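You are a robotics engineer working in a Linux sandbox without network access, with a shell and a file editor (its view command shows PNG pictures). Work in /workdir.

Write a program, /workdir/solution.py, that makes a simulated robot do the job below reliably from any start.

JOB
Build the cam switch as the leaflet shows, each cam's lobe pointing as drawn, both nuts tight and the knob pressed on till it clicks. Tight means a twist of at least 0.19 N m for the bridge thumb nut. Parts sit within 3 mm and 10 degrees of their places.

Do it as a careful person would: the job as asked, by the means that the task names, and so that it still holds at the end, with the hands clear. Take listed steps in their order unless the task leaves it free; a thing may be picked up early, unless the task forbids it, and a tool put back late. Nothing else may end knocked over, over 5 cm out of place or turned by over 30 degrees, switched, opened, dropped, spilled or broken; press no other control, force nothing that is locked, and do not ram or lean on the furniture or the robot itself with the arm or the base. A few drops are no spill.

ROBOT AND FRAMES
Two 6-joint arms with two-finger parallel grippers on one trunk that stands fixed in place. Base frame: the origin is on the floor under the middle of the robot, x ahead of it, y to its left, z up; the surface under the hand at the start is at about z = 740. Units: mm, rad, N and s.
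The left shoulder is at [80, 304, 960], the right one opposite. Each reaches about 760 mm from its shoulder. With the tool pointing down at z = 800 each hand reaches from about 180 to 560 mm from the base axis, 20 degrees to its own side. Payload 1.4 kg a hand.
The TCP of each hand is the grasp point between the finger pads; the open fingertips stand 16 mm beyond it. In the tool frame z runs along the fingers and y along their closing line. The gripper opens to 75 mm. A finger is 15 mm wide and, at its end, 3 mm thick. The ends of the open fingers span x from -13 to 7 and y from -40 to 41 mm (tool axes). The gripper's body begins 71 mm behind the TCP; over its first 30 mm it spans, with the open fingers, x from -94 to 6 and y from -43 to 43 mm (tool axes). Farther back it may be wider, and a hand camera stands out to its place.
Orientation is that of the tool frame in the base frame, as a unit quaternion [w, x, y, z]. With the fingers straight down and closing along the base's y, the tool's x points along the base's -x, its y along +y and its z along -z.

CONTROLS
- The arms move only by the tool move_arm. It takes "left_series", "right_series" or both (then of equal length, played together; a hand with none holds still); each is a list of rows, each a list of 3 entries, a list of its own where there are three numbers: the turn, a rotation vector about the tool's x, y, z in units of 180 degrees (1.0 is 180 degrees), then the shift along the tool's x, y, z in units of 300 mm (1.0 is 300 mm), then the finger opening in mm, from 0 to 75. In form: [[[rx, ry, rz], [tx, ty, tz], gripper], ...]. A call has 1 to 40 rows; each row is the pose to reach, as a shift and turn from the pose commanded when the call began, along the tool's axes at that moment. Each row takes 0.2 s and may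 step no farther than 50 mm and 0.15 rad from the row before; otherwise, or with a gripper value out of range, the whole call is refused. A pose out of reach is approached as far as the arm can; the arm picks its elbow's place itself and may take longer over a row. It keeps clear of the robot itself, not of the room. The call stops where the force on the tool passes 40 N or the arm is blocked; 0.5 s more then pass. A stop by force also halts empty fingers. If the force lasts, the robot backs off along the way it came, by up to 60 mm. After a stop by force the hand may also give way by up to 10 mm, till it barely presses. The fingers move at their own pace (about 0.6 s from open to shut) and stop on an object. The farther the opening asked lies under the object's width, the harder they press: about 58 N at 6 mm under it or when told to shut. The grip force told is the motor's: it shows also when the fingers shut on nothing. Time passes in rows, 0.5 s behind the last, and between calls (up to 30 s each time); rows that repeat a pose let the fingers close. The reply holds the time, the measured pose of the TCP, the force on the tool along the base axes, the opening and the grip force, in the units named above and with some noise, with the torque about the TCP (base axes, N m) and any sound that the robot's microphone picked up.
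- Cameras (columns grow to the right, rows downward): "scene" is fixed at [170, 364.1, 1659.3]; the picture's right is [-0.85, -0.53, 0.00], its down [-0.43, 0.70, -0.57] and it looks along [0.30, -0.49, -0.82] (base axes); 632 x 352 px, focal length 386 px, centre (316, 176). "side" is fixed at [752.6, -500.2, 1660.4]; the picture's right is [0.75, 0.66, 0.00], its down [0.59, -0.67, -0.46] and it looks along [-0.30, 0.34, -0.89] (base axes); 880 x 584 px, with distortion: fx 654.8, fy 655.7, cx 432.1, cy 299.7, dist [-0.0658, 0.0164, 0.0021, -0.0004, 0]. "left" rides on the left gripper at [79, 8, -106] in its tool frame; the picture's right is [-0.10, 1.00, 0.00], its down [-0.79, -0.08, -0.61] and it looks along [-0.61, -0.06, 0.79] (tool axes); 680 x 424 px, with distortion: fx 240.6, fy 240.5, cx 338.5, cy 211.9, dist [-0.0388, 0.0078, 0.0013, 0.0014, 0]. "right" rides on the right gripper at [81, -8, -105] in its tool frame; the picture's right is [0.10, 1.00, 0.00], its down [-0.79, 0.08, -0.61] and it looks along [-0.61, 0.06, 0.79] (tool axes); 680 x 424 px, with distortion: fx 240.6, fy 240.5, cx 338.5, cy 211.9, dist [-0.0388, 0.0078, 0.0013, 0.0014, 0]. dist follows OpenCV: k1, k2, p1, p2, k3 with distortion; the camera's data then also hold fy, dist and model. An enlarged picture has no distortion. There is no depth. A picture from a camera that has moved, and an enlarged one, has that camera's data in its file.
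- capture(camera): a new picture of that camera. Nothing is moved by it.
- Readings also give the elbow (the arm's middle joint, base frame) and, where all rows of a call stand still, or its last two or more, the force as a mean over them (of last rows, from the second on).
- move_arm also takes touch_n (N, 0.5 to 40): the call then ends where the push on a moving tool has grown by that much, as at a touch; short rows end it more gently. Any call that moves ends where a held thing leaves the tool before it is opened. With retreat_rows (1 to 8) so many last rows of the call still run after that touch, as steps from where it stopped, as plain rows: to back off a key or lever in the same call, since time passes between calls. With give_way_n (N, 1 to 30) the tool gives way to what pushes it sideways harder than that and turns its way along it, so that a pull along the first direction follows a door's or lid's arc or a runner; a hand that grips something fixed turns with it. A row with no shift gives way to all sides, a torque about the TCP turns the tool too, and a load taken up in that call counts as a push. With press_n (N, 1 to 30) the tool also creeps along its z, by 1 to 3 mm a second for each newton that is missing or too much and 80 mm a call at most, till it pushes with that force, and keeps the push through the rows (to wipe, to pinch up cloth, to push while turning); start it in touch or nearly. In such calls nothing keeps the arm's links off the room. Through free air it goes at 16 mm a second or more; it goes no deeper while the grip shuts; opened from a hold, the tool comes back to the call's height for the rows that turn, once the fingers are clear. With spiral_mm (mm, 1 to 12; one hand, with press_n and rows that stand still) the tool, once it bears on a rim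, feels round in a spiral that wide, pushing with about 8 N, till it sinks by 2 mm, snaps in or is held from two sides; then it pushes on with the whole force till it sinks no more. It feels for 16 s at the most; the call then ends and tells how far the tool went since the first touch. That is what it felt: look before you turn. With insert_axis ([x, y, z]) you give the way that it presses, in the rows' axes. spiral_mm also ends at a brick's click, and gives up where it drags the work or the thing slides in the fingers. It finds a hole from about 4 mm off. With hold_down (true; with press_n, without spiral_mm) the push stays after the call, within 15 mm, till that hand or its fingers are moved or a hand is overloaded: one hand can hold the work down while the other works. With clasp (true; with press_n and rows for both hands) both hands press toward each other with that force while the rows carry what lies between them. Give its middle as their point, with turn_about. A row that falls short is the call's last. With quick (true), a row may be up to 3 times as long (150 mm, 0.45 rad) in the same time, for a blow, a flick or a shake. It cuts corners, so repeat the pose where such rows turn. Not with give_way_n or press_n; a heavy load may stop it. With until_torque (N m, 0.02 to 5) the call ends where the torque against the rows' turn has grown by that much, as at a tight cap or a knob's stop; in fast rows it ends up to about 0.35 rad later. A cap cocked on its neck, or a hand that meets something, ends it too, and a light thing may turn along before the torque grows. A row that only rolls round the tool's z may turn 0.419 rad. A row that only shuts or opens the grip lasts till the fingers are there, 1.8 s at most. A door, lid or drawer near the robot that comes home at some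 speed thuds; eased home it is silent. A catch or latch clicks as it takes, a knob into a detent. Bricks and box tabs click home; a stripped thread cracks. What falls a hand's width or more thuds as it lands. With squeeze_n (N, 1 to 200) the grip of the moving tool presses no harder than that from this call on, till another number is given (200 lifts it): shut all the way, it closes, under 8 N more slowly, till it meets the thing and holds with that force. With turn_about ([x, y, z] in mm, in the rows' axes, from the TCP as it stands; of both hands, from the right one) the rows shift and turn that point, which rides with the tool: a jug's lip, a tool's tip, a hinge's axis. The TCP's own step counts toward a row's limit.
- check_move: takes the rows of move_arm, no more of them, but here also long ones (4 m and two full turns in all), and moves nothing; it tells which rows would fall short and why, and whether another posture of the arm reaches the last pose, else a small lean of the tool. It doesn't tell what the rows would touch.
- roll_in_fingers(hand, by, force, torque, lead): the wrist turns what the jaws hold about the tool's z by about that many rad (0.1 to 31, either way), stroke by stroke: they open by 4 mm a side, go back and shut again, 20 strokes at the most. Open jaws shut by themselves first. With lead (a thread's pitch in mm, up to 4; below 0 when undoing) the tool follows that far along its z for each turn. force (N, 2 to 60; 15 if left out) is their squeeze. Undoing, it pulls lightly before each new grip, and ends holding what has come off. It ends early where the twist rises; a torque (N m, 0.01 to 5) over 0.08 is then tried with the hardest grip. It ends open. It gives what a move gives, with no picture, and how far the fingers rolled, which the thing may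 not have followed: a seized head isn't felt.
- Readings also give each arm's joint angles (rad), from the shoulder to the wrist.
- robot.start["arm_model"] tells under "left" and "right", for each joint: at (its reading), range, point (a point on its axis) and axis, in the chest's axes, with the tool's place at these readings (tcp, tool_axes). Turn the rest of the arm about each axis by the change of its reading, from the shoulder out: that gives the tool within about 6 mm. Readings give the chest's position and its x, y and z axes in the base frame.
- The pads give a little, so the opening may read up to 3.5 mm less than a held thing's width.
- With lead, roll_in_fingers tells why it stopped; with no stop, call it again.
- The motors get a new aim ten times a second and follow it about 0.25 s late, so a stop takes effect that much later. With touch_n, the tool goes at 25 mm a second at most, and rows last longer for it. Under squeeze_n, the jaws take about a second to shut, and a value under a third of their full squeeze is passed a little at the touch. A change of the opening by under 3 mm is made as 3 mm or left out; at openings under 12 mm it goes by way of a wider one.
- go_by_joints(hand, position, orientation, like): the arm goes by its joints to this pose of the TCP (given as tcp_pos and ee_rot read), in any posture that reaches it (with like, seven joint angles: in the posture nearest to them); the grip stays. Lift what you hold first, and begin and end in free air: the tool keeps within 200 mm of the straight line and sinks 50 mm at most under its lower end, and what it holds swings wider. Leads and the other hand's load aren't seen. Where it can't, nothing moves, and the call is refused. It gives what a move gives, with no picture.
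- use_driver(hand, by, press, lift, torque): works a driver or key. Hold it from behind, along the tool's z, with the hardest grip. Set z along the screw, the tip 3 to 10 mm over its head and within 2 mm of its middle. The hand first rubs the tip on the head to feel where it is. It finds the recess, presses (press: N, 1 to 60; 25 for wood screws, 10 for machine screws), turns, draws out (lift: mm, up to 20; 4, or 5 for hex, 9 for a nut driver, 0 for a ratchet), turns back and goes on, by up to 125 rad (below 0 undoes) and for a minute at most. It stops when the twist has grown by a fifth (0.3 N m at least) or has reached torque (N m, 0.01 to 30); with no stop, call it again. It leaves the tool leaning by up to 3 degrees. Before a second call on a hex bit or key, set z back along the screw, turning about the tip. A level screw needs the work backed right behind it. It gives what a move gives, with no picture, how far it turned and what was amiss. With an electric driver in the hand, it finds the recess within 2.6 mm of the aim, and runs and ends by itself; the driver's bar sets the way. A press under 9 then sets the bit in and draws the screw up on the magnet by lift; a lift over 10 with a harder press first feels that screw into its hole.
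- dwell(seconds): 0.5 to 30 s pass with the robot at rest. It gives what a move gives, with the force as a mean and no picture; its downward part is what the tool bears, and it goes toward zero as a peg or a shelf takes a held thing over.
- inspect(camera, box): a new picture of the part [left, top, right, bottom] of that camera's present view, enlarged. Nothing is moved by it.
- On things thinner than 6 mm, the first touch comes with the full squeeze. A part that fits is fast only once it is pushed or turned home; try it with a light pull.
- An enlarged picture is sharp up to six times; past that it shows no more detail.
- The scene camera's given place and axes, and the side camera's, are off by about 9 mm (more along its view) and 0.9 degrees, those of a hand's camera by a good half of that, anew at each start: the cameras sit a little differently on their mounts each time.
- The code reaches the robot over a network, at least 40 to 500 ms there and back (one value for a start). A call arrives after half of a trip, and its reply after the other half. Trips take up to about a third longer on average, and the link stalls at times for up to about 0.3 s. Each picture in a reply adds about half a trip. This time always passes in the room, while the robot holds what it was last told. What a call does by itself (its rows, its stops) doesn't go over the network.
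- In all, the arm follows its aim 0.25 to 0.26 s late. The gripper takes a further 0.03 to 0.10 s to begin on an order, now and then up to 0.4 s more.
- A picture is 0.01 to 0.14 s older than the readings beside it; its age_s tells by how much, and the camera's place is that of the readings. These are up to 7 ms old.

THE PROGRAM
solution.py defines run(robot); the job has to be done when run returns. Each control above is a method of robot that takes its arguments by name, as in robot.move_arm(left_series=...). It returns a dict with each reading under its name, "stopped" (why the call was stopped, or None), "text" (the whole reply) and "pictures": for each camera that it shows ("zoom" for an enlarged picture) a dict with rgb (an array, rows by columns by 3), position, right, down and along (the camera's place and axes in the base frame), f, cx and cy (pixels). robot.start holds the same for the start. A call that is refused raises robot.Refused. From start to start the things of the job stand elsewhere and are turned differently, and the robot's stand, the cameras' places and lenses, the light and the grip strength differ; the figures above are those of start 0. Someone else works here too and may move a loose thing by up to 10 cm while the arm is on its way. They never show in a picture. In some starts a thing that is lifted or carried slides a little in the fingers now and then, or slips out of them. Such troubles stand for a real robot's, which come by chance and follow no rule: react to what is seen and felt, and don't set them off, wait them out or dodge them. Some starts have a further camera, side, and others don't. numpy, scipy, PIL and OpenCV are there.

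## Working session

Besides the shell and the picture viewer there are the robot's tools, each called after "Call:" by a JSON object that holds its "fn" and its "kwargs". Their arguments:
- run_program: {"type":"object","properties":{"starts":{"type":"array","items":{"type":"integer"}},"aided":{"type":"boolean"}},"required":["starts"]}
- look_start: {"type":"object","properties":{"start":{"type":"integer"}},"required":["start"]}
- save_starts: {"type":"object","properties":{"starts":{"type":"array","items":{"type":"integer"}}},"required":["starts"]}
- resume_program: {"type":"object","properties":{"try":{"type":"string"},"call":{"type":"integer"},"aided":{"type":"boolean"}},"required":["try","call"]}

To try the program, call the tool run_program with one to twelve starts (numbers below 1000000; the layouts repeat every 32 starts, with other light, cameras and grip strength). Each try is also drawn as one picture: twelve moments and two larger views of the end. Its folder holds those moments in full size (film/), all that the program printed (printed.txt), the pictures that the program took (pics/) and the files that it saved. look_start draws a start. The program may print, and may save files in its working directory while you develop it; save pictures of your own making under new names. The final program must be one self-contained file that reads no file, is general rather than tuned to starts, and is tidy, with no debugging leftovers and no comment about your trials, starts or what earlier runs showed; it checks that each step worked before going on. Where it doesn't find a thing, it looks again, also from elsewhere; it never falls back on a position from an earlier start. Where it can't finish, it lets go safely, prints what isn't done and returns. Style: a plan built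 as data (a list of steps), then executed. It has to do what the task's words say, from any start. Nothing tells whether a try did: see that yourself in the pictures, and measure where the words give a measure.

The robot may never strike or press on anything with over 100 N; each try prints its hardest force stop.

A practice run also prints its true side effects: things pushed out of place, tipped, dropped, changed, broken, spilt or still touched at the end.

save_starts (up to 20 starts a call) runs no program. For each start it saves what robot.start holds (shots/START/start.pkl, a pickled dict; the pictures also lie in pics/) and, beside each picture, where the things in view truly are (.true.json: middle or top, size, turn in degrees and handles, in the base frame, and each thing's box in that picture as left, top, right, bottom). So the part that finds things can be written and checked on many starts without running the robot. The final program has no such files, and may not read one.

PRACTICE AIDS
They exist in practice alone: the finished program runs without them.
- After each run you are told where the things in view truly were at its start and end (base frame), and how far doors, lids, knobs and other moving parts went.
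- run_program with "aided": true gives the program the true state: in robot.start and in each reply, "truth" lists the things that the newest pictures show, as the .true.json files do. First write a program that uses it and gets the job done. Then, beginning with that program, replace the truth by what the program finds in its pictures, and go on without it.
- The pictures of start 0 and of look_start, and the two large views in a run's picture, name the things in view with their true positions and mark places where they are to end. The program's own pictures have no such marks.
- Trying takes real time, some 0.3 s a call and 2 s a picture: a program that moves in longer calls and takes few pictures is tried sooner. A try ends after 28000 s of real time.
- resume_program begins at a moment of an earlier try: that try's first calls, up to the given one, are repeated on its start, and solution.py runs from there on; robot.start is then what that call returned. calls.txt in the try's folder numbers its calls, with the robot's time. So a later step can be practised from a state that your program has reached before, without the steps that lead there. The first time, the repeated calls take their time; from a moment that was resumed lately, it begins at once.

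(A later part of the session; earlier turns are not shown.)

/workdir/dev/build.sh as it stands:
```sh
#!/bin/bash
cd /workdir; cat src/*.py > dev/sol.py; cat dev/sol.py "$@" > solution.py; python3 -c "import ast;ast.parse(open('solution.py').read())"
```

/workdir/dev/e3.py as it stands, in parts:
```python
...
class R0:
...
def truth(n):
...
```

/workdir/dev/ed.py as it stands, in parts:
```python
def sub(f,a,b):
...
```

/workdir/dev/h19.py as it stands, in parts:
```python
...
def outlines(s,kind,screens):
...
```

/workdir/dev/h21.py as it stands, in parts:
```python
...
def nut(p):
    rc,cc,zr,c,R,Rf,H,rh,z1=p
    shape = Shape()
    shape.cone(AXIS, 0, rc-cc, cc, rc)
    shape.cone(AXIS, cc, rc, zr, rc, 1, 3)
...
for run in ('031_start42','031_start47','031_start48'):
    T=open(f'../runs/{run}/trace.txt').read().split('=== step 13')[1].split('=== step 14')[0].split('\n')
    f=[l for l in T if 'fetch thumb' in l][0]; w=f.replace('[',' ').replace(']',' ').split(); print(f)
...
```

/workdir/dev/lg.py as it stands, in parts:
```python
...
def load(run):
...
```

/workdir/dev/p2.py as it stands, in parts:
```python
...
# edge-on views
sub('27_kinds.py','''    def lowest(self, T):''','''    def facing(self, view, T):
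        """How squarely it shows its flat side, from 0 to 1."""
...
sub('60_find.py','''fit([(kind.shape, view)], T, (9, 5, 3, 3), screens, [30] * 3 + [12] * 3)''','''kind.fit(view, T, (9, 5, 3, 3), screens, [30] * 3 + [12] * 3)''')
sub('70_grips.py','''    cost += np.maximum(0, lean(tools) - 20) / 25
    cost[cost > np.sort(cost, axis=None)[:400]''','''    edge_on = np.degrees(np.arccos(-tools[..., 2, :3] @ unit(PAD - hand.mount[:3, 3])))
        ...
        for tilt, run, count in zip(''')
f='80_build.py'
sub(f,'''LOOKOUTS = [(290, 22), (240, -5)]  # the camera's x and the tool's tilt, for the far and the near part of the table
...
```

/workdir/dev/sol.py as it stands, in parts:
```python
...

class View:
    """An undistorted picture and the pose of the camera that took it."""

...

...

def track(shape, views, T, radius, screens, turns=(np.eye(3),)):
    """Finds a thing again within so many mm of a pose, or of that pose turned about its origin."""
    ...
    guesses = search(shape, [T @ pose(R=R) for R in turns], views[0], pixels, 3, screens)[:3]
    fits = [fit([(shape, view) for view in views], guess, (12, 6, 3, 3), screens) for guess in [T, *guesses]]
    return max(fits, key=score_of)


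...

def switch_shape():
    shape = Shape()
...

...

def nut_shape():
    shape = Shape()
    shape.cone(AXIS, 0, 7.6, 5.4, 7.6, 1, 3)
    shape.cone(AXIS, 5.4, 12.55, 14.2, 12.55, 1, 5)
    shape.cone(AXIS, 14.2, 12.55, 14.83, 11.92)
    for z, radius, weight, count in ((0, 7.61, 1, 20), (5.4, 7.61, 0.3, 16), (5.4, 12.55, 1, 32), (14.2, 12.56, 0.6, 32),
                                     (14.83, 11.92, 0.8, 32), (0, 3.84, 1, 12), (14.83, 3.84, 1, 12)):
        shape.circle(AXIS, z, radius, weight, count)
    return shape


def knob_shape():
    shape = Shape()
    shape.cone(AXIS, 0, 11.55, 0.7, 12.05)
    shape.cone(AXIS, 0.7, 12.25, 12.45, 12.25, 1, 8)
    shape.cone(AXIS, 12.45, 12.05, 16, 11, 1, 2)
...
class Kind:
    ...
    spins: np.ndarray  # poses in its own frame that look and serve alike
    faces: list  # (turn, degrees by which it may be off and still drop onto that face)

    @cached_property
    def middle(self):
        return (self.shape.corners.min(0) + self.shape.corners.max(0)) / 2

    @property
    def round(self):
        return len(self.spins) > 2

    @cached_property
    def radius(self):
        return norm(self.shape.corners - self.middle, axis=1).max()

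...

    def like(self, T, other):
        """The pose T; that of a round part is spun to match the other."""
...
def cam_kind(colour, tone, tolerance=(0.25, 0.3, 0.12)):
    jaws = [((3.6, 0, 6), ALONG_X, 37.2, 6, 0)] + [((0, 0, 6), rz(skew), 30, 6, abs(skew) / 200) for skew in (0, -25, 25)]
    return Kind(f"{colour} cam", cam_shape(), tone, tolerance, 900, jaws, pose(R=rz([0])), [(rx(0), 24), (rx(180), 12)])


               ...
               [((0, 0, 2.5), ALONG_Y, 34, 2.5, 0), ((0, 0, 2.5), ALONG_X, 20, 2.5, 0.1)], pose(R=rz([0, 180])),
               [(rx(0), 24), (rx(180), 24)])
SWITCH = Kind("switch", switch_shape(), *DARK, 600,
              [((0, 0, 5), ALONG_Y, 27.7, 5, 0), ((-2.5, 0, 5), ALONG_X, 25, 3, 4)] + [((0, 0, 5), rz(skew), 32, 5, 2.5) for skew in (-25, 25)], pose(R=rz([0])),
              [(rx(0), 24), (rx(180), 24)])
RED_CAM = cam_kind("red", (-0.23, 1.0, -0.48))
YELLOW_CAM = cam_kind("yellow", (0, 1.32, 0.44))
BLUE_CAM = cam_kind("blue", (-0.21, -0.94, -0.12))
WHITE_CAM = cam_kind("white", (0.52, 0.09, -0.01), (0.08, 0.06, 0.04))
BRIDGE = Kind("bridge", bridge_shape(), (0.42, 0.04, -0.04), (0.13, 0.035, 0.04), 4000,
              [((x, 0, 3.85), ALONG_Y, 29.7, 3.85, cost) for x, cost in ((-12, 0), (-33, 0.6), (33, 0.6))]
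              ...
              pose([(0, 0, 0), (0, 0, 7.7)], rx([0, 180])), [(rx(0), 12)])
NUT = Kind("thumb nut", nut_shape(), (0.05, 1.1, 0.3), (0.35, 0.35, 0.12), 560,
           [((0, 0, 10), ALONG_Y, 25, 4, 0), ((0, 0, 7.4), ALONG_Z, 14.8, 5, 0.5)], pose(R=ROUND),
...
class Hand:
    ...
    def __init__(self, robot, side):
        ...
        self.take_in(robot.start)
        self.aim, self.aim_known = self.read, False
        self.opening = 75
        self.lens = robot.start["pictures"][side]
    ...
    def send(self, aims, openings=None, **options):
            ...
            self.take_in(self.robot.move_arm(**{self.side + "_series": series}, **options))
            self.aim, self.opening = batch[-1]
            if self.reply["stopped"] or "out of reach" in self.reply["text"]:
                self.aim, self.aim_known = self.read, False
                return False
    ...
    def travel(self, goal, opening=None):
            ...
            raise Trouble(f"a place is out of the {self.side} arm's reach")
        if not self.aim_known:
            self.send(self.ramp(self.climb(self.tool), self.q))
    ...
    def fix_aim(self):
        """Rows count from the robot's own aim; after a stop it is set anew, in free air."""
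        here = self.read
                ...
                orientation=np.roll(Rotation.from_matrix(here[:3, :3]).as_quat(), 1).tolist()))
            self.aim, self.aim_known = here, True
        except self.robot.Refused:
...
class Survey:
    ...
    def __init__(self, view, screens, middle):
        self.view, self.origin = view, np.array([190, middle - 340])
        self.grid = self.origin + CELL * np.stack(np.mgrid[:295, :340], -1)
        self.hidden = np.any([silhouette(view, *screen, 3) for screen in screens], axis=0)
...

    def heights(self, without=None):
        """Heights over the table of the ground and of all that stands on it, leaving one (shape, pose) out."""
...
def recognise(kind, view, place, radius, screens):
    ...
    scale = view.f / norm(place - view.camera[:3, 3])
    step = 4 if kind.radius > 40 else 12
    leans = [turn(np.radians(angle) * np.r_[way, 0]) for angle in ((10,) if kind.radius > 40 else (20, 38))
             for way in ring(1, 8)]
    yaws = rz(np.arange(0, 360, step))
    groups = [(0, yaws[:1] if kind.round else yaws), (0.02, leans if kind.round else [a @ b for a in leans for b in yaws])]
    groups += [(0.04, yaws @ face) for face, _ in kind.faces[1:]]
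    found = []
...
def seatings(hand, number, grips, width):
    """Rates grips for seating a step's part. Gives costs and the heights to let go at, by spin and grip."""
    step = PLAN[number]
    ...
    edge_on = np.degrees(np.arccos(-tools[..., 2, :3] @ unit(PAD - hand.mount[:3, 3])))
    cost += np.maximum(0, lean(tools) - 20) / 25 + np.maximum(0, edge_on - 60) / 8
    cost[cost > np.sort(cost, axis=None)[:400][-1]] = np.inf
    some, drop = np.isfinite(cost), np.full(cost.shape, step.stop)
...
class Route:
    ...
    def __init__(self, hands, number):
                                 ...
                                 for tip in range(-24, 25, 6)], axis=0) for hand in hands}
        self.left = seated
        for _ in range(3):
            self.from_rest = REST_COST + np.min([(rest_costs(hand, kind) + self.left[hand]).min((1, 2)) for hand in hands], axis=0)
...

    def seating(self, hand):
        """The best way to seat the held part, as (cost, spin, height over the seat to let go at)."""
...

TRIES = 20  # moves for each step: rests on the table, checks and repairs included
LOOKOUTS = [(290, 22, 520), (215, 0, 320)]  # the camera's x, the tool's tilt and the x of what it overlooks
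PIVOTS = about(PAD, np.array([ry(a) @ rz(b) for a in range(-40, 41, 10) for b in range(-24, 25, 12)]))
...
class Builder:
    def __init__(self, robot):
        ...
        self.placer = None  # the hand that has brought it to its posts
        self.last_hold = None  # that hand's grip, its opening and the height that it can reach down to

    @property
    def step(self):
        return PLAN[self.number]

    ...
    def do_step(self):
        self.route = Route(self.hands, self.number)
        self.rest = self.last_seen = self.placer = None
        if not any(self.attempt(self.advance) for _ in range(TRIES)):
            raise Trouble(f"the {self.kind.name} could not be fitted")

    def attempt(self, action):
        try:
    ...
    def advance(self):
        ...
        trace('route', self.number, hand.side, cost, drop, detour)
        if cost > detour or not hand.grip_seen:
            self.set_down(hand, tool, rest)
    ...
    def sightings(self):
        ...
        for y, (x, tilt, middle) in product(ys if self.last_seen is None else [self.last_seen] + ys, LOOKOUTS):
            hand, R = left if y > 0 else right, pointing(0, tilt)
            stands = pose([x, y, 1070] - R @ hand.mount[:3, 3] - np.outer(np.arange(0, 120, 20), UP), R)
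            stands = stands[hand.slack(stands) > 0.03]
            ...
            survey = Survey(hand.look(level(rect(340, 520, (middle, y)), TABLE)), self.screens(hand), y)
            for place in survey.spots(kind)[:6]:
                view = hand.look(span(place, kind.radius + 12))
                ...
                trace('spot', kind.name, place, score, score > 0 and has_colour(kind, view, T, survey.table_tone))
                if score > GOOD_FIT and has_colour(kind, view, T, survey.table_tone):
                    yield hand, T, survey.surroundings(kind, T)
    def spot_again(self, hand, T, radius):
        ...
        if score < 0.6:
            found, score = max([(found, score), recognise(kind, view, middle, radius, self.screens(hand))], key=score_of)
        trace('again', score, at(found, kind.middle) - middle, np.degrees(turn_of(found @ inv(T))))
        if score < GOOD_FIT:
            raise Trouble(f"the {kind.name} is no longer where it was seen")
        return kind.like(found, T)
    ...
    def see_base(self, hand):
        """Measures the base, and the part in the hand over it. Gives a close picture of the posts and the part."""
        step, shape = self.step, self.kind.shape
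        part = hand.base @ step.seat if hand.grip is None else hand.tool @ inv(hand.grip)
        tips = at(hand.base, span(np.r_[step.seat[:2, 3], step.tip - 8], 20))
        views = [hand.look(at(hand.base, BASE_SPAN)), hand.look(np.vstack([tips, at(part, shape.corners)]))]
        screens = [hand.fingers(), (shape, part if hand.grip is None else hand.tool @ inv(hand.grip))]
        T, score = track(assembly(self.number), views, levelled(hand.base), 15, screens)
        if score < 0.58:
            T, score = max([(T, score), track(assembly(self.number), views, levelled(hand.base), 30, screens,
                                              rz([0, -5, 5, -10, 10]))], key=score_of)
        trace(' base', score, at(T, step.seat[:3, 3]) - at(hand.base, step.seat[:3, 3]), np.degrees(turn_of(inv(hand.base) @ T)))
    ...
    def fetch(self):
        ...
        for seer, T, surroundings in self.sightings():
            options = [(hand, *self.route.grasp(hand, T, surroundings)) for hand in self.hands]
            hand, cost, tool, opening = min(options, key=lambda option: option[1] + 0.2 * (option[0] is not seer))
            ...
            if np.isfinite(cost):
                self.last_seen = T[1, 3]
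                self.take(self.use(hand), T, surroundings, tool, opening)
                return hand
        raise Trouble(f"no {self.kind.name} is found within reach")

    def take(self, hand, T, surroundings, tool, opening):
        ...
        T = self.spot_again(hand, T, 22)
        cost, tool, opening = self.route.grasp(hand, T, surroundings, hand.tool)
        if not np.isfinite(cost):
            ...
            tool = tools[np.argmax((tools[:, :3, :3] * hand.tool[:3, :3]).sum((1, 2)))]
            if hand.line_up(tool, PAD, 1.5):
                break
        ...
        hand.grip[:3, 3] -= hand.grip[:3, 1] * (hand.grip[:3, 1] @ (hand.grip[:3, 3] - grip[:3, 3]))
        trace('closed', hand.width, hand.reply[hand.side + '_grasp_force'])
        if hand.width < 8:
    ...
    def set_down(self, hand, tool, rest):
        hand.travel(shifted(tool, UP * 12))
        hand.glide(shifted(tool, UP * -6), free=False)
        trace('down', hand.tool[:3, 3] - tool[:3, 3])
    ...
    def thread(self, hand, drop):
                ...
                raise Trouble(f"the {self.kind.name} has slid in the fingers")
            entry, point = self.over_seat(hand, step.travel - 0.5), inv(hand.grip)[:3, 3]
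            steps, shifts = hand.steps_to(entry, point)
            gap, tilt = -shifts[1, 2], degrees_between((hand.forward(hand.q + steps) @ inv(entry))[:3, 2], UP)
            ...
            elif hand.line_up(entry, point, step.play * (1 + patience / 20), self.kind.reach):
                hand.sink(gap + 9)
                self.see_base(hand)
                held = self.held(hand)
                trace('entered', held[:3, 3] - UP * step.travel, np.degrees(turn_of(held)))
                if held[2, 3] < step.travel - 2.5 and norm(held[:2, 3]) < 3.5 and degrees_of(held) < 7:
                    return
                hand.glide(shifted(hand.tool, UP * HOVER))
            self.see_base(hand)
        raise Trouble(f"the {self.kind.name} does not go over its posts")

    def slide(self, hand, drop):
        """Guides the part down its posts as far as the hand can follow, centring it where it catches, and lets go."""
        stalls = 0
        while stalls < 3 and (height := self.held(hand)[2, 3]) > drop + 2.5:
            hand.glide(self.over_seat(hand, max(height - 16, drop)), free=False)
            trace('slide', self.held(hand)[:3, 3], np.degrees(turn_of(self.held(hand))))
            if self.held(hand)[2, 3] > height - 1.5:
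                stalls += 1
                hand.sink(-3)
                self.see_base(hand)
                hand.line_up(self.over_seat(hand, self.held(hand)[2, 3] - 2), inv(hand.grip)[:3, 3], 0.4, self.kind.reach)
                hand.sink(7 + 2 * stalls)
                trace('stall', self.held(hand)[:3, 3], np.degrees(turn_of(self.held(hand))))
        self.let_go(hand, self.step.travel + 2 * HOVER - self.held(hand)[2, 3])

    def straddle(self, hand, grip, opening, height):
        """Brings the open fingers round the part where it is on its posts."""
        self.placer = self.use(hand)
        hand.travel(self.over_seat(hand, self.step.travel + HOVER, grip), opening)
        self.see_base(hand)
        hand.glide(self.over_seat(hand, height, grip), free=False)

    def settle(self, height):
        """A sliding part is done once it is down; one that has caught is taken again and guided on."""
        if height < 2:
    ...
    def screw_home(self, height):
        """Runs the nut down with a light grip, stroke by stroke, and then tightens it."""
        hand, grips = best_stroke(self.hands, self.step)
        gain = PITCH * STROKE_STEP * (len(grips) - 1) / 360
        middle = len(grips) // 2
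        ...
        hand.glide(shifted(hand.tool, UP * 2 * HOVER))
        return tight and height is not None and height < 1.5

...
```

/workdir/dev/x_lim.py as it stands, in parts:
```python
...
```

```bash
cd /workdir/dev; cp -r ../src ../src_031 2>/dev/null; mv ../src_031 /workdir/dev/src_031; cat ed.py; cat > p1.py <<'E'
from ed import *
V,S,K,H,F,G,B='20_vision','25_shapes','27_kinds','40_hand','60_find','70_grips','80_build'
sub(V,'''class View:
''','''class Slab(Shape):
    """A box with rounded edges; where its outline runs on them depends on the eye."""

    def __init__(self, length, width, height, radius):
        super().__init__()
        cut = 0.3 * radius
        outline = rect(length - 2 * cut, width - 2 * cut)
        self.prism(level(outline, cut), level(outline, height - cut), (1, 0.5, 0.7), (10, 2))
        self.radius = radius
        self.bulge = np.sign(self.edge[:, :3] - UP * height / 2) * (1 - np.abs(self.edge[:, 3:6])) / np.sqrt(2)

    def edges(self, eye):
        edge = super().edges(eye)
        box = edge[:len(self.bulge)]
        across = np.cross(box[:, 3:6], eye - box[:, :3])
        across /= norm(across, axis=1, keepdims=True) + 1e-9
        share = (across * self.bulge).sum(1)
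        inner = np.abs(share) < np.sqrt(0.5)
        box[:, :3] += across * (~inner * self.radius * (np.sign(share) - share))[:, None]
        box[inner, 6] *= 0.3
        return edge


class View:
''')
sub(V,'''def track(shape, views, T, radius, screens, turns=(np.eye(3),)):''','''def track(shape, views, T, radius, screens, turns=(np.eye(3),), spread=None):''')
sub(V,'''guess, (12, 6, 3, 3), screens) for guess in [T, *guesses]]''','''guess, (12, 6, 3, 3), screens, spread) for guess in [T, *guesses]]''')
cut(S,'''    shape = Shape()
    shape.prism(level(rect(20, 34), 0)''','''def switch_shape''','''    shape = Slab(20.1, 34.1, 5.05, 0.45)
    for hole, z in product(PIN_OFFSETS, (0.12, 4.93)):
        shape.circle(hole, z, 1.9, 1.6, 12)
    return shape


''')
cut(S,'''def nut_shape''','''def knob_shape''','''def nut_shape():
    shape = Shape()
    shape.cone(AXIS, 0, 7.33, 0.55, 7.89)
    shape.cone(AXIS, 0.55, 7.89, 4.95, 7.89, 1, 3)
    shape.cone(AXIS, 4.95, 12, 5.65, 12.69)
    shape.cone(AXIS, 5.65, 12.69, 14.35, 12.69, 1, 5)
    shape.cone(AXIS, 14.35, 12.69, 15, 12)
    for z, radius, weight, count in ((0, 7.33, 0.8, 20), (0.55, 7.9, 0.6, 20), (4.95, 7.9, 1, 20), (4.95, 12, 0.8, 32),
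                                     (5.65, 12.69, 0.8, 32), (14.35, 12.7, 0.6, 32), (15, 12, 0.8, 32),
                                     (0, 3.98, 1, 12), (15, 3.98, 1, 12)):
        shape.circle(AXIS, z, radius, weight, count)
    return shape


''')
sub(K,'''    faces: list  # (turn, degrees by which it may be off and still drop onto that face)
''','''    faces: list  # (turn, degrees by which it may be off and still drop onto that face)
    askew: int = 0  # how many of the last jaws meet it askew, so that it swings round into the first
''')
sub(K,'''    def like(self, T, other):''','''    @cached_property
    def held_as(self):
        """For each row of the grips, the row that it has become once the fingers are shut."""
        return np.r_[:2 * (len(self.jaws) - self.askew), [0, 1] * self.askew].astype(int)

    def swung(self, grip):
        """The grip once the part has swung round in the closing fingers."""
        skew = wrapped(2 * heading(grip[:3, 1]) - 180) / 2 if self.askew else 0
        return about(at(grip, PAD), rz(-skew)) @ grip

    def like(self, T, other):''')
sub(K,'''    return Kind(f"{colour} cam", cam_shape(), tone, tolerance, 900, jaws, pose(R=rz([0])), [(rx(0), 24), (rx(180), 12)])
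''','''    faces = [(rx(0), 24), (rx(180), 12)] + [(ry(90) @ rz(flank), 12) for flank in (-56, 56)]
    return Kind(f"{colour} cam", cam_shape(), tone, tolerance, 900, jaws, pose(R=rz([0])), faces)
''')
sub(K,'''               [(rx(0), 24), (rx(180), 24)])
SWITCH''','''               [(rx(0), 24), (rx(180), 24), (ry(90), 6)])
SWITCH''')
cut(K,'''SWITCH = Kind(''','''RED_CAM =''','''SWITCH = Kind("switch", switch_shape(), *DARK, 600,
              [((0, 0, 5), ALONG_Y, 27.7, 5, 0), ((-2.5, 0, 5), ALONG_X, 25, 3, 4)]
              + [((0, 0, 5), rz(skew), 32, 5, 2.5) for skew in (-25, 25)],
              pose(R=rz([0])), [(rx(0), 24), (rx(180), 24), (ry(-90), 6), (ry(90), 0), (rx(90), 0), (rx(-90), 0)])
''')
cut(K,'''BRIDGE = Kind(''','''NUT = Kind''','''BRIDGE = Kind("bridge", bridge_shape(), (0.42, 0.06, -0.04), (0.16, 0.045, 0.04), 4000,
              [((x, 0, 3.85), ALONG_Y, 29.7, 3.85, cost) for x, cost in ((-12, 0), (12, 0.1), (-33, 0.6), (33, 0.6))]
              + [((-12, 0, 3.85), rz(skew), 44, 3.85, 2.5) for skew in (-32, 32)],
              pose([(0, 0, 0), (0, 0, 7.7)], rx([0, 180])), [(rx(0), 12)], askew=2)
''')
sub(H,'''        self.aim, self.aim_known = self.read, False
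        self.opening = 75''','''        self.aim = self.read
        self.drift = np.inf  # the calls since the aim was last known for sure
        self.opening = 75''')
sub(H,'''            self.aim, self.opening = batch[-1]
''','''            self.aim, self.opening = batch[-1]
            self.drift += 1
''')
sub(H,'''                self.aim, self.aim_known = self.read, False
                return''','''                self.aim, self.drift = self.read, np.inf
                return''')
sub(H,'''        if not self.aim_known:''','''        if self.drift > 30:''')
sub(H,'''"""Rows count from the robot's own aim; after a stop it is set anew, in free air."""''','''"""Rows count from the robot's own aim; after a stop or many calls it is set anew, in free air."""''')
sub(H,'''            self.aim, self.aim_known = here, True''','''            self.aim, self.drift = here, 0''')
sub(F,'''        self.view, self.origin = view, np.array([190, middle - 340])
''','''        self.view, self.screens, self.middle = view, screens, middle
        self.origin = np.array([190, middle - 340])
''')
sub(F,'''    def heights(self''','''    def outlines(self, kind):
        """Places where the edges of a long part are met, the best first. Bare metal has no colour to go by."""
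        view, eye, fits, places = self.view, self.view.camera[:3, 3], [], []
        turns = [yaw @ roll for yaw in rz(np.arange(0, 180, 5)) for roll in rx([0, -13, 13])]
        for x, y in product((330, 480, 620), (-150, 0, 150)):
            place = np.array([x, self.middle + y, TABLE + 13])
            guesses = search(kind.shape, [pose(place - R @ kind.middle, R) for R in turns], view,
                             95 * view.f / norm(place - eye), 1, self.screens)
            fits += [fit([(kind.shape, view)], T, (4, 3), self.screens, [30] * 3 + [12] * 3) for T in guesses[:4]]
        for T, score in sorted(fits, key=score_of, reverse=True):
            sight = at(T, kind.middle) - eye
            place = eye + sight * (TABLE + 13 - eye[2]) / sight[2]
            if score > 0.45 and place[0] < 690 and all(norm(place - other) > 25 for other in places):
                places.append(place)
        return places

    def places(self, kind):
        return self.outlines(kind)[:3] + self.spots(kind)[:3] if kind.long else self.spots(kind)[:6]

    def heights(self''')
sub(F,'''    step = 4 if kind.radius > 40 else 12
    leans = [turn(np.radians(angle) * np.r_[way, 0]) for angle in ((10,) if kind.radius > 40 else (20, 38))
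             for way in ring(1, 8)]
    yaws = rz(np.arange(0, 360, step))''','''    leans = [turn(np.radians(angle) * np.r_[way, 0]) for angle in ((10,) if kind.long else (20, 38)) for way in ring(1, 8)]
    yaws = rz(np.arange(0, 360, 4 if kind.long else 12))''')
sub(F,'''    groups += [(0.04, yaws @ face) for face, _ in kind.faces[1:]]''','''    groups += [(0.03 if face[2, 2] < -0.9 else 0.05, yaws @ face) for face, _ in kind.faces[1:]]''')
sub(K,'''    @property
    def reach(self):''','''    @property
    def long(self):
        return self.radius > 40

    @property
    def reach(self):''')
sub(G,'''    cost += np.maximum(0, lean(tools) - 20) / 25 + np.maximum(0, edge_on - 60) / 8
''','''    hiding = step.kind.radius + 35 - norm((tools @ hand.mount)[..., :2, 3] - step.seat[:2, 3], axis=-1)
    cost += np.maximum(0, lean(tools) - 20) / 25 + (np.maximum(0, edge_on - 60) + np.maximum(0, hiding)) / 8
''')
sub(G,'''    """Rates grips for seating a step's part. Gives costs and the heights to let go at, by spin and grip."""''','''    """Rates grips for seating a step's part, with the part's face and the posts in sight.

    Gives costs and the heights to let go at, by spin and grip."""''')
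cut(G,'''        self.left = seated
''','''    def seating(self''','''        self.left = {hand: seated[hand][kind.held_as] for hand in hands}
        for _ in range(4):
            self.from_rest = REST_COST + np.min([(rest_costs(hand, kind) + self.left[hand]).min((1, 2)) for hand in hands], axis=0)
            for hand in hands:
                self.left[hand] = np.minimum(seated[hand], (release[hand] + self.from_rest[:, None, None]).min(0))[kind.held_as]

    def grasp(self, hand, T, surroundings, tried, near=None):
        """The best way to take the part at pose T, as (cost, tool pose, opening).

        It keeps away from the tool poses that were tried before, and close to the one given as near."""
        def angle_to(other):
            return np.arccos(np.clip(((tools[..., :3, :3] * other[:3, :3]).sum((-1, -2)) - 1) / 2, -1, 1))

        tools = (T @ self.kind.spins)[:, None, None, None] @ self.kind.grips @ WOBBLES[:, None, None]
        later = self.left[hand] + WOBBLE_COSTS[:, None, None] + (0 if near is None else 0.5 * angle_to(near))
        for other in tried:
            later = later + np.maximum(0, 1 - 1.5 * angle_to(other) - norm(tools[..., :3, 3] - other[:3, 3], axis=-1) / 100)
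        cost, tools, openings = grasps(hand, self.kind, T, tools, later, surroundings)
        best = np.unravel_index(cost.argmin(), cost.shape)
        return cost[best], tools[best], openings[best]

''')
sub(B,'''        self.last_hold = None  # that hand's grip, its opening and the height that it can reach down to
''','''        self.last_hold = None  # that hand's grip, its opening and the height that it can reach down to
        self.tried = []  # the tool poses with which it has been taken, or missed
        self.searches = 0  # how often it has been looked for in vain
        self.misses = []  # the heights over the tips at which it was seen to stop in the present grip
''')
sub(B,'''        self.rest = self.last_seen = self.placer = None
        if not any(self.attempt(self.advance) for _ in range(TRIES)):
            raise Trouble(f"the {self.kind.name} could not be fitted")
''','''        self.rest = self.last_seen = self.placer = None
        self.tried, self.searches = [], 0
        if not any(self.attempt(self.advance) for _ in range(TRIES) if self.searches < SEARCHES):
            raise Trouble(f"the {self.kind.name} could not be fitted")
''')
sub(B,'''TRIES = 20  # moves for each step: rests on the table, checks and repairs included
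''','''TRIES = 25  # moves for each step: rests on the table, checks and repairs included
SEARCHES = 4  # of the whole table
''')
sub(B,'''        if cost > detour or not hand.grip_seen:''','''        if cost > detour or not hand.grip_seen or len(self.misses) > 9:''')
sub(B,'''            hand, R = left if y > 0 else right, pointing(0, tilt)
            stands = pose([x, y, 1070] - R''','''            forth, aside = ring(35, SEARCHES - 1, start=60)[self.searches - 1] if self.searches else (0, 0)
            hand, R = left if y > 0 else right, pointing(0, tilt)
            stands = pose([x + forth, y + 2 * aside, 1070] - R''')
sub(B,'''survey.spots(kind)[:6]''','''survey.places(kind)''')
sub(B,'''                if score > GOOD_FIT and has_colour''','''                if score > GOOD_FIT - 0.04 * self.searches and has_colour''')
sub(B,'''            found, score = max([(found, score), recognise(kind, view, middle, radius, self.screens(hand))], key=score_of)
''','''            other = recognise(kind, view, middle, radius, self.screens(hand))
            found, score = other if score_of(other) > max(score + 0.03, GOOD_FIT) else (found, score)
''')
sub(B,'''        if score < GOOD_FIT:
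            raise Trouble(f"the {kind.name} is no longer where it was seen")''','''        if score < GOOD_FIT - 0.06 * min(3, len(self.tried)):
            raise Trouble(f"the {kind.name} is no longer where it was seen")''')
sub(B,'''        T, score = track(assembly(self.number), views, levelled(hand.base), 15, screens)
''','''        shape, guess, spread = assembly(self.number), levelled(hand.base), [20, 20, 3, 0.6, 0.6, 8]
        T, score = track(shape, views, guess, 15, screens, spread=spread)
''')
sub(B,'''            T, score = max([(T, score), track(assembly(self.number), views, levelled(hand.base), 30, screens,
                                              rz([0, -5, 5, -10, 10]))], key=score_of)''','''            T, score = max([(T, score), track(shape, views, guess, 30, screens, rz([0, -5, 5, -10, 10]), spread)], key=score_of)''')
sub(B,'''        step, shape = self.step, self.kind.shape
        part = hand.base''','''        step = self.step
        part = hand.base''')
sub(B,'''at(part, shape.corners)]))]
        screens = [hand.fingers(), (shape, part if''','''at(part, step.kind.shape.corners)]))]
        screens = [hand.fingers(), (step.kind.shape, part if''')
sub(B,'''self.route.grasp(hand, T, surroundings)) for''','''self.route.grasp(hand, T, surroundings, self.tried)) for''')
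sub(B,'''                self.last_seen = T[1, 3]
                self.take(self.use(hand), T, surroundings, tool, opening)
                return hand
''','''                self.last_seen, self.misses = T[1, 3], []
                try:
                    self.take(self.use(hand), T, surroundings, tool, opening)
                finally:
                    self.tried.append(tool)
                return hand
        self.searches += 1
''')
sub(B,'''self.route.grasp(hand, T, surroundings, hand.tool)''','''self.route.grasp(hand, T, surroundings, self.tried, hand.tool)''')
sub(B,'''            if hand.line_up(tool, PAD, 1.5):''','''            if degrees_of(inv(hand.tool) @ tool) > 25:
                self.rest = T
                raise Trouble(f"the {self.kind.name} lies otherwise than it seemed")
            if hand.line_up(tool, PAD, 1.5):''')
sub(B,'''        trace('closed',''','''        hand.grip = self.kind.swung(hand.grip)
        trace('closed',''')
sub(B,'''shifted(tool, UP * -6), free=False)''','''shifted(tool, UP * -4), free=False)''')
sub(B,'''            entry, point = self.over_seat(hand, step.travel - 0.5), inv(hand.grip)[:3, 3]
''','''            entry, point = shifted(self.over_seat(hand, step.travel - 0.5), self.allowance(hand)), inv(hand.grip)[:3, 3]
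''')
cut(B,'''                hand.sink(gap + 9)
''','''    def slide(self''','''                hand.sink(gap + 9)
                if self.entered(hand):
                    return
                self.misses.append(self.held(hand)[2, 3] - step.travel)
                hand.glide(shifted(hand.tool, UP * HOVER))
            self.see_base(hand)
        raise Trouble(f"the {self.kind.name} does not go over its posts")

    def allowance(self, hand):
        """How far aside to aim after misses: the height at which the part stopped shows how its distance was misjudged."""
        if not self.misses:
            return np.zeros(3)
        sight = (hand.tool @ inv(hand.grip) - hand.tool @ hand.mount)[:3, 3]
        error = np.median(self.misses) + 0.7
        along = np.clip((error - np.clip(error, -0.5, 0.5)) * sight[:2] / sight[2], -1.3, 1.3)
        count = len(self.misses)
        return np.r_[along * (count % 4 > 0) + ring(0.7, 5)[2 * count % 5] * (count > 2), 0]

    def entered(self, hand):
        """Whether the part is seen well on its posts; where that is in doubt it is pushed on first."""
        step = self.step
        for push in (8, 10, 0):
            self.see_base(hand)
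            held = self.held(hand)
            trace('entered', held[:3, 3] - UP * step.travel, np.degrees(turn_of(held)))
            if held[2, 3] > step.travel - 2 or norm(held[:2, 3]) > 3.5 or degrees_of(held) > 7:
                return False
            if held[2, 3] < max(step.travel - 4.5, step.stop + 2.5):
                return True
            if push:
                hand.glide(self.over_seat(hand, held[2, 3] - push), free=False)
        return False

''')
sub(B,'''        hand, grips = best_stroke(self.hands, self.step)
        gain =''','''        (hand, grips), height = best_stroke(self.hands, self.step), max(height, 0)
        gain =''')
sub(B,'''        return tight and height is not None and height < 1.5''','''        return tight and height is not None and abs(height) < 1.8''')
E
python3 p1.py && cd .. && dev/build.sh && cat dev/e3.py && cat dev/x_main.py dev/mkres.py
```

```text
def sub(f,a,b):
    f='/workdir/src/'+f if not f.startswith('/') else f
    s=open(f).read(); assert s.count(a)==1,(f,a,s.count(a)); open(f,'w').write(s.replace(a,b))
def cut(f,a,b,new):
    "replace from the start of a up to (not including) b"
    f='/workdir/src/'+f if not f.startswith('/') else f
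    s=open(f).read(); assert s.count(a)==1,(f,a,s.count(a)); i=s.index(a); j=len(s) if b is None else s.index(b,i+1); open(f,'w').write(s[:i]+new+s[j:])Traceback (most recent call last):
  File "/workdir/dev/p1.py", line 3, in <module>
    sub(V,'''class View:
    ~~~^^^^^^^^^^^^^^^^^
    ''','''class Slab(Shape):
    ^^^^^^^^^^^^^^^^^^^^^^^^^
    ...<22 lines>...
    class View:
    ^^^^^^^^^^^
    ''')
    ^^^^
  File "/workdir/dev/ed.py", line 3, in sub
    s=open(f).read(); assert s.count(a)==1,(f,a,s.count(a)); open(f,'w').write(s.replace(a,b))
      ~~~~^^^
FileNotFoundError: [Errno 2] No such file or directory: '/workdir/src/20_vision'
```

```bash
cd /workdir/dev; sed -i "s/^V,S,K,H,F,G,B=.*/V,S,K,H,F,G,B=[n+'.py' for n in ('20_vision','25_shapes','27_kinds','40_hand','60_find','70_grips','80_build')]/" p1.py; python3 p1.py && cd .. && dev/build.sh && cat dev/e3.py && cat dev/x_main.py dev/mkres.py
```

```text
# offline plan feasibility for all layouts, with true poses and a flat floor
from lg import *
import time,json
class R0:
    def __init__(s,st): s.start=st
K={'nut':NUT,'lever':SWITCH,'red':RED_CAM,'yellow':YELLOW_CAM,'blue':BLUE_CAM,'white':WHITE_CAM,'switch bridge':BRIDGE,'barrier':BARRIER}
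def truth(n):
    out={}
    for f in glob.glob(f'../shots/{n}/**/*.true.json',recursive=True):
        j=json.load(open(f))
        for t in (j['things'] if isinstance(j,dict) else j): out[(t['name'],tuple(t['centre']))]=t
    return list(out.values())
if __name__=='__main__':
  for n in map(int,sys.argv[1:]):
    st=pickle.load(open(f'../shots/{n}/start.pkl','rb')); hands=[Hand(R0(st),s) for s in('left','right')]; tr=truth(n)
    b=[t for t in tr if t['name']=='cam switch base'][0]
    for h in hands: h.base=pose([*b['centre'][:2],TABLE],rz(b['yaw']))
    t0=time.time(); out=[]
    for i,s in enumerate(PLAN):
        if i in(3,4,6,7): continue
        r=Route(hands,i); o=[]
        seat=[min(seatings(h,i,g,w)[0].min() for g,(w,) in zip(s.kind.grips,s.kind.jaw_data[0])) for h in hands]
        for t in tr:
            k=[f for a,f in K.items() if a in t['name']]
            if k and k[0] is s.kind and i not in (9,10,14):
                T=s.kind.lying(np.array([*t['centre'][:2],748.]),rz(t['yaw']))
                c=[r.grasp(h,T,bare_table)[0] for h in hands]; o.append('LR'[int(np.argmin(c))]+f'{min(c):.1f}')
        out.append(f"{i}{s.kind.name[:2]}({seat[0]:.1f},{seat[1]:.1f}) "+' '.join(o))
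    print(n,round(time.time()-t0),'|'.join(out),flush=True); rest_costs.cache_clear()
def state_of(b): return dict(number=b.number,hands=[{k:v for k,v in vars(h).items() if k not in('robot','chain','lens','reply')}|{'reply':{k:v for k,v in h.reply.items() if k not in('pictures','arm_model')}} for h in b.hands],
    more={k:v for k,v in vars(b).items() if k not in('robot','hands','route','number','placer')},placer=b.placer and b.hands.index(b.placer))
BUILDER=[]
def note_state(**kw):
    if BUILDER: REC[0].note(state=state_of(BUILDER[0])|kw,**kw)
_do=Builder.do_step
class Done(BaseException): pass
def _stepped(self,*a):
    r=REC[0]; note_state(step=self.number); r.tag=f's{self.number}'; trace('=== step',self.number,self.kind.name)
    if self.number>=LIMIT: raise Done
    _do(self,*a); r.save()
Builder.do_step=_stepped
_fol=Hand.follow
def _followed(self,*a,**k):
    _fol(self,*a,**k); note_state(midstep=True)
KEEP=[]
_att=Builder.attempt
def _attempt(self,a):
    if KEEP and (k:=KEEP.pop()): self.rest,self.last_seen,self.placer=k
    return _att(self,a)
Builder.attempt=_attempt
Hand.follow=_followed
def signature(r):
    return np.array(r['left_tcp_pos']+r['right_tcp_pos'] if isinstance(r.get('left_tcp_pos'),list) else np.r_[r['left_tcp_pos'],r['right_tcp_pos']]) if 'left_tcp_pos' in r else np.tile(r['pictures']['zoom']['position'],2)
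RES=None; EXPERIMENT=None
def main(robot):
    global calibrate
    robot.tag='calib'
    if 'arm_model' not in robot.start or (RES and robot.start.get('clock')!=0):
        import base64,zlib
        items=pickle.loads(zlib.decompress(base64.b64decode(RES)))
        sig,n,start,state=min(items,key=lambda it:norm(it[0]-signature(robot.start)))
        print('resumed at',n,'sig miss',norm(sig-signature(robot.start)))
        for p in start['pictures'].values(): p['rgb']=np.zeros(p['rgb'],np.uint8)
        robot.start=start; robot.n=n
        b=Builder(robot); b.number=state['number']; vars(b).update(state.get('more',{}))
        for h,s in zip(b.hands,state['hands']): vars(h).update(s)
        calibrate=lambda *a:None
        if state.get('placer') is not None: b.placer=b.hands[state['placer']]
        KEEP.append((b.rest,b.last_seen,b.placer) if state.get('midstep') else None)
    else: b=Builder(robot)
    BUILDER.append(b)
    try: EXPERIMENT(b) if EXPERIMENT else b.build()
    except Done: pass
# mkres.py RUN:N ... -> dev/x_res.py (state after call N; N=sK means start of step K)
from lg import *
import base64,zlib
items=[]
for a in sys.argv[1:]:
    run,n=a.split(':'); st,L=load(run)
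    S=[(e[3]['n'],e[2]['state']) for e in L if e[1]=='note' and 'state' in e[2]]
    if n[0]=='s': n=[k for k,s in S if s['number']==int(n[1:])][0]
    n=int(n); near=[k for k,s in S if abs(k-n)<8]
    assert n in near,near
    state=[s for k,s in S if k==n][-1]
    r=[e[3] for e in L if e[1]!='note' and e[3]['n']==n][0]
    sig=np.r_[r['left_tcp_pos'],r['right_tcp_pos']] if 'left_tcp_pos' in r else np.tile(r['pictures']['zoom']['position'],2)
    st=dict(st); st['pictures']={c:{**p,'rgb':p['rgb'].shape} for c,p in st['pictures'].items() if c in('left','right')}
    last=[e[3] for e in L if e[1]!='note' and e[3]['n']<=n and 'left_tcp_pos' in e[3]][-1]
    sig=np.r_[last['left_tcp_pos'],last['right_tcp_pos']]
    for h in state['hands']: h.setdefault('reply',{k:v for k,v in last.items() if k!='pictures'})
    items.append((sig,n,st,state)); print(run,n,'step',state['number'])
open('/workdir/dev/x_res.py','w').write('RES=%r\n'%base64.b64encode(zlib.compress(pickle.dumps(items))).decode())
```

```bash
cd /workdir/dev; sed -i 's/r.grasp(h,T,bare_table)/r.grasp(h,T,bare_table,[])/' e3.py; cat > e4.py <<'E'
from e3 import *
for n in map(int,sys.argv[1:]):
    st=pickle.load(open(f'../shots/{n}/start.pkl','rb')); hands=[Hand(R0(st),s) for s in('left','right')]; tr=truth(n)
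    b=[t for t in tr if t['name']=='cam switch base'][0]
    for h in hands: h.base=pose([*b['centre'][:2],TABLE],rz(b['yaw']))
    for i in (0,1,2,12,13,15):
        t0=time.time(); r=Route(hands,i); k=r.kind; nf=sum(1 for f,p in k.faces if p); F=r.from_rest.reshape(3,12,nf)
        print(n,k.name,[f'{F[...,j].min():.1f}/{np.isfinite(F[...,j]).mean():.2f}' for j in range(nf)],round(time.time()-t0,1))
E
python3 e4.py 0 5
```

```text
0 barrier ['2.7/1.00', '9.5/1.00', '6.1/1.00'] 1.3
0 switch ['2.1/1.00', '7.7/1.00', '4.9/1.00'] 2.5
0 red cam ['2.0/1.00', '11.1/1.00', '6.5/1.00', '6.5/1.00'] 4.0
0 bridge ['2.1/1.00'] 3.0
0 thumb nut ['2.3/1.00', '5.1/1.00', '5.1/1.00', '8.0/1.00'] 3.6
0 knob ['2.1/1.00', '4.9/1.00', '4.9/1.00', '7.7/1.00'] 3.1
5 barrier ['6.7/1.00', '13.5/1.00', '10.1/1.00'] 1.2
5 switch ['5.3/1.00', '10.9/1.00', '8.1/1.00'] 2.4
5 red cam ['4.3/1.00', '13.3/1.00', '8.8/1.00', '8.8/1.00'] 3.9
5 bridge ['4.8/1.00'] 2.0
5 thumb nut ['2.5/1.00', '5.3/1.00', '5.3/1.00', '8.1/1.00'] 2.7
5 knob ['2.2/1.00', '5.0/1.00', '5.0/1.00', '7.8/1.00'] 2.8
```

```bash
cd /workdir/dev; cat > e5.py <<'E'
from e3 import *
for n in range(32):
    st=pickle.load(open(f'../shots/{n}/start.pkl','rb')); hands=[Hand(R0(st),s) for s in('left','right')]; tr=truth(n)
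    b=[t for t in tr if t['name']=='cam switch base'][0]
    for h in hands: h.base=pose([*b['centre'][:2],TABLE],rz(b['yaw']))
    r=Route(hands,12); s=PLAN[12]
    seat=[min(seatings(h,12,g,w)[0].min() for g,(w,) in zip(s.kind.grips,s.kind.jaw_data[0])) for h in hands]
    t=[t for t in tr if 'switch bridge' in t['name']]
    if not t: print(n,'none'); continue
    t=t[0]; T=s.kind.lying(np.array([*t['centre'][:2],t['centre'][2]-4.]),rz(t['yaw']))
    c=[r.grasp(h,T,bare_table,[]) for h in hands]; c=min(c,key=lambda x:x[0])
    print(n,np.round(t['centre']),round(t['yaw']),'seat %.1f %.1f'%tuple(seat),'cost %.1f lean %.0f open %.0f'%(c[0],lean(c[1]),c[2]),flush=True); rest_costs.cache_clear()
E
python3 e5.py
```

```text
0 [ 603. -335.  752.] -90 seat 2.3 0.0 cost 1.8 lean 25 open 46
1 [ 606. -195.  752.] -176 seat 0.0 2.2 cost 2.2 lean 24 open 46
2 [ 603. -135.  752.] -90 seat 0.0 0.2 cost 2.4 lean 25 open 46
3 [ 625. -146.  752.] 95 seat 0.2 3.8 cost 5.7 lean 36 open 60
4 [ 481. -364.  744.] -8 seat 0.7 1.0 cost 4.0 lean 0 open 46
5 [ 603. -135.  752.] -90 seat 0.2 1.9 cost 4.0 lean 37 open 46
6 [ 603. -285.  752.] -90 seat 1.8 0.2 cost 5.9 lean 8 open 46
7 [ 629. -175.  752.] 84 seat 0.0 4.1 cost 3.8 lean 25 open 46
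8 [ 594. -241.  750.] -16 seat 0.0 1.9 cost 2.8 lean 18 open 46
9 [ 633. -241.  752.] -104 seat 0.2 0.1 cost 2.5 lean 25 open 46
10 [ 659. -200.  750.] 35 seat 0.0 4.3 cost 2.7 lean 36 open 46
11 [ 639. -239.  751.] 78 seat 0.5 0.2 cost 4.7 lean 25 open 46
12 [ 630. -220.  752.] -6 seat 0.0 0.5 cost 2.2 lean 24 open 46
13 [ 638. -197.  751.] -79 seat 0.0 1.0 cost 6.0 lean 48 open 60
14 [448. -34. 752.] -11 seat 0.0 3.8 cost 0.0 lean 12 open 46
15 [ 603. -235.  752.] -90 seat 0.3 0.2 cost 3.4 lean 31 open 46
16 [ 626. -173.  752.] -1 seat 0.0 1.9 cost 2.3 lean 24 open 46
17 [ 640. -204.  751.] 104 seat 0.9 0.7 cost 5.8 lean 42 open 60
18 [ 603. -285.  752.] -90 seat 1.9 0.8 cost 7.2 lean 8 open 46
19 [ 637. -178.  752.] 179 seat 0.0 1.9 cost 2.9 lean 36 open 46
20 [ 660. -340.  744.] 70 seat 0.2 0.0 cost 5.6 lean 42 open 60
21 [ 618. -231.  752.] 88 seat 2.0 0.2 cost 4.5 lean 14 open 46
22 [ 562. -358.  752.] 85 seat 0.4 0.0 cost 0.2 lean 24 open 46
23 [ 603. -135.  752.] -90 seat 0.1 3.9 cost 3.7 lean 25 open 46
24 [ 576. -229.  752.] 121 seat 0.2 2.4 cost 2.9 lean 24 open 46
25 [ 603. -285.  752.] -90 seat 1.0 0.0 cost 1.5 lean 25 open 46
26 [ 647. -222.  750.] -66 seat 0.0 2.8 cost 5.3 lean 36 open 60
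27 [ 575. -436.  751.] -90 seat 3.1 0.0 cost 1.8 lean 25 open 46
28 [ 633. -327.  752.] 146 seat 0.4 0.8 cost 3.2 lean 36 open 46
29 [ 603. -235.  752.] -90 seat 0.5 2.0 cost 4.6 lean 14 open 46
30 [ 668. -300.  749.] 164 seat 0.8 0.2 cost 1.3 lean 24 open 46
31 [ 603. -335.  752.] -90 seat inf 0.0 cost 1.9 lean 25 open 46
```

```bash
cd /workdir/dev; cat > h22.py <<'E'
from n1 import *
import time
sol.trace=lambda *a:None
for run in sys.argv[1:]:
    V=views(run); k=-1; prev=None; cnt=0; t0=time.time(); ds=[]
    for l in open(f'../runs/{run}/trace.txt'):
        w=l.replace('[',' ').replace(']',' ').split()
        if w[2]=='===': k=int(w[4]); cnt=0
        elif w[2]=='spot' and w[-1]=='True' and float(w[-2])>0.5 and cnt<2:
            cnt+=1; n=int(w[0]); v=V[n]; i=v.info; kind=PLAN[k].kind; place=np.array(list(map(float,w[-5:-2])))
            scr=[(gripper_shape(round(i['width']*2)/2),i['tool']),(assembly(k),i['base'])]
            T,s=recognise(kind,v,place,6+kind.radius/2,scr); tilt=lean(T@pose(R=rx(180))); ds.append(s-float(w[-2]))
            if kind is BRIDGE: tilt=min(tilt,180-tilt)
            if tilt>50 or s<float(w[-2])-0.07: print(run,n,kind.name,'was',w[-2],'now %.2f tilt %.0f'%(s,tilt),flush=True)
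    print(run,len(ds),np.mean(ds).round(3),round(time.time()-t0),flush=True)
E
(OMP_NUM_THREADS=1 python3 h22.py 031_start{42,43,46,47,48} > /tmp/a.txt 2>&1 &) ; OMP_NUM_THREADS=1 python3 h22.py 031_start{49,50,51,52,53} > /tmp/b.txt 2>&1; sleep 20; cat /tmp/a.txt /tmp/b.txt
```

```text
031_start42 16 -0.002 11
031_start43 16 0.004 16
031_start46 14 -0.001 15
031_start47 16 -0.001 17
031_start48 15 -0.004 21
031_start49 13 -0.004 13
031_start50 14 -0.002 12
031_start51 16 0.001 19
031_start52 19 -0.004 17
031_start53 804 thumb nut was 0.71 now 0.74 tilt 179
031_start53 16 0.001 15
```

```bash
cd /workdir/dev; cat > /tmp/t.py <<'E'
import sys; sys.path.insert(0,'/workdir/dev')
from lg import *
R=pickle.load(open('bridges.pkl','rb'))
for run,n,p,i,fe in R[2:5]:
    p=dict(p); p['rgb']=cv2.imdecode(p['rgb'],1); v=View(p,i['cam']); scr=[(gripper_shape(round(i['width']*2)/2),i['tool']),(assembly(12),i['base'])]
    print(run,np.array(Survey(v,scr,i['cam'][1,3]).places(BRIDGE))[:,:2].round().tolist())
print(BRIDGE.held_as, SWITCH.held_as)
for j in range(8,12): print(np.abs(BRIDGE.swung(BRIDGE.grips[j,20])-BRIDGE.grips[BRIDGE.held_as[j],20]).max())
print(np.abs(BRIDGE.swung(BRIDGE.spins[1]@BRIDGE.grips[9,20])-BRIDGE.spins[1]@BRIDGE.grips[1,20]).max())
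E
python3 /tmp/t.py; echo "LIMIT=2" > x_lim.py; cd ..; dev/build.sh dev/rec.py dev/x_main.py dev/x_lim.py
```

```text
031_start42 [[641.0, -205.0], [687.0, 48.0], [483.0, 55.0], [649.0, -203.0], [507.0, -103.0]]
031_start43 [[633.0, -241.0], [474.0, -447.0], [537.0, -64.0], [638.0, -240.0], [481.0, -210.0]]
031_start43 [[629.0, -239.0], [499.0, -384.0], [422.0, -453.0], [638.0, -236.0]]
[0 1 2 3 4 5 6 7 0 1 0 1] [0 1 2 3 4 5 6 7]
8.881784197001252e-16
7.5460134867514975e-16
8.881784197001252e-16
3.6862907498254764e-15
1.1399378020078517e-15
```

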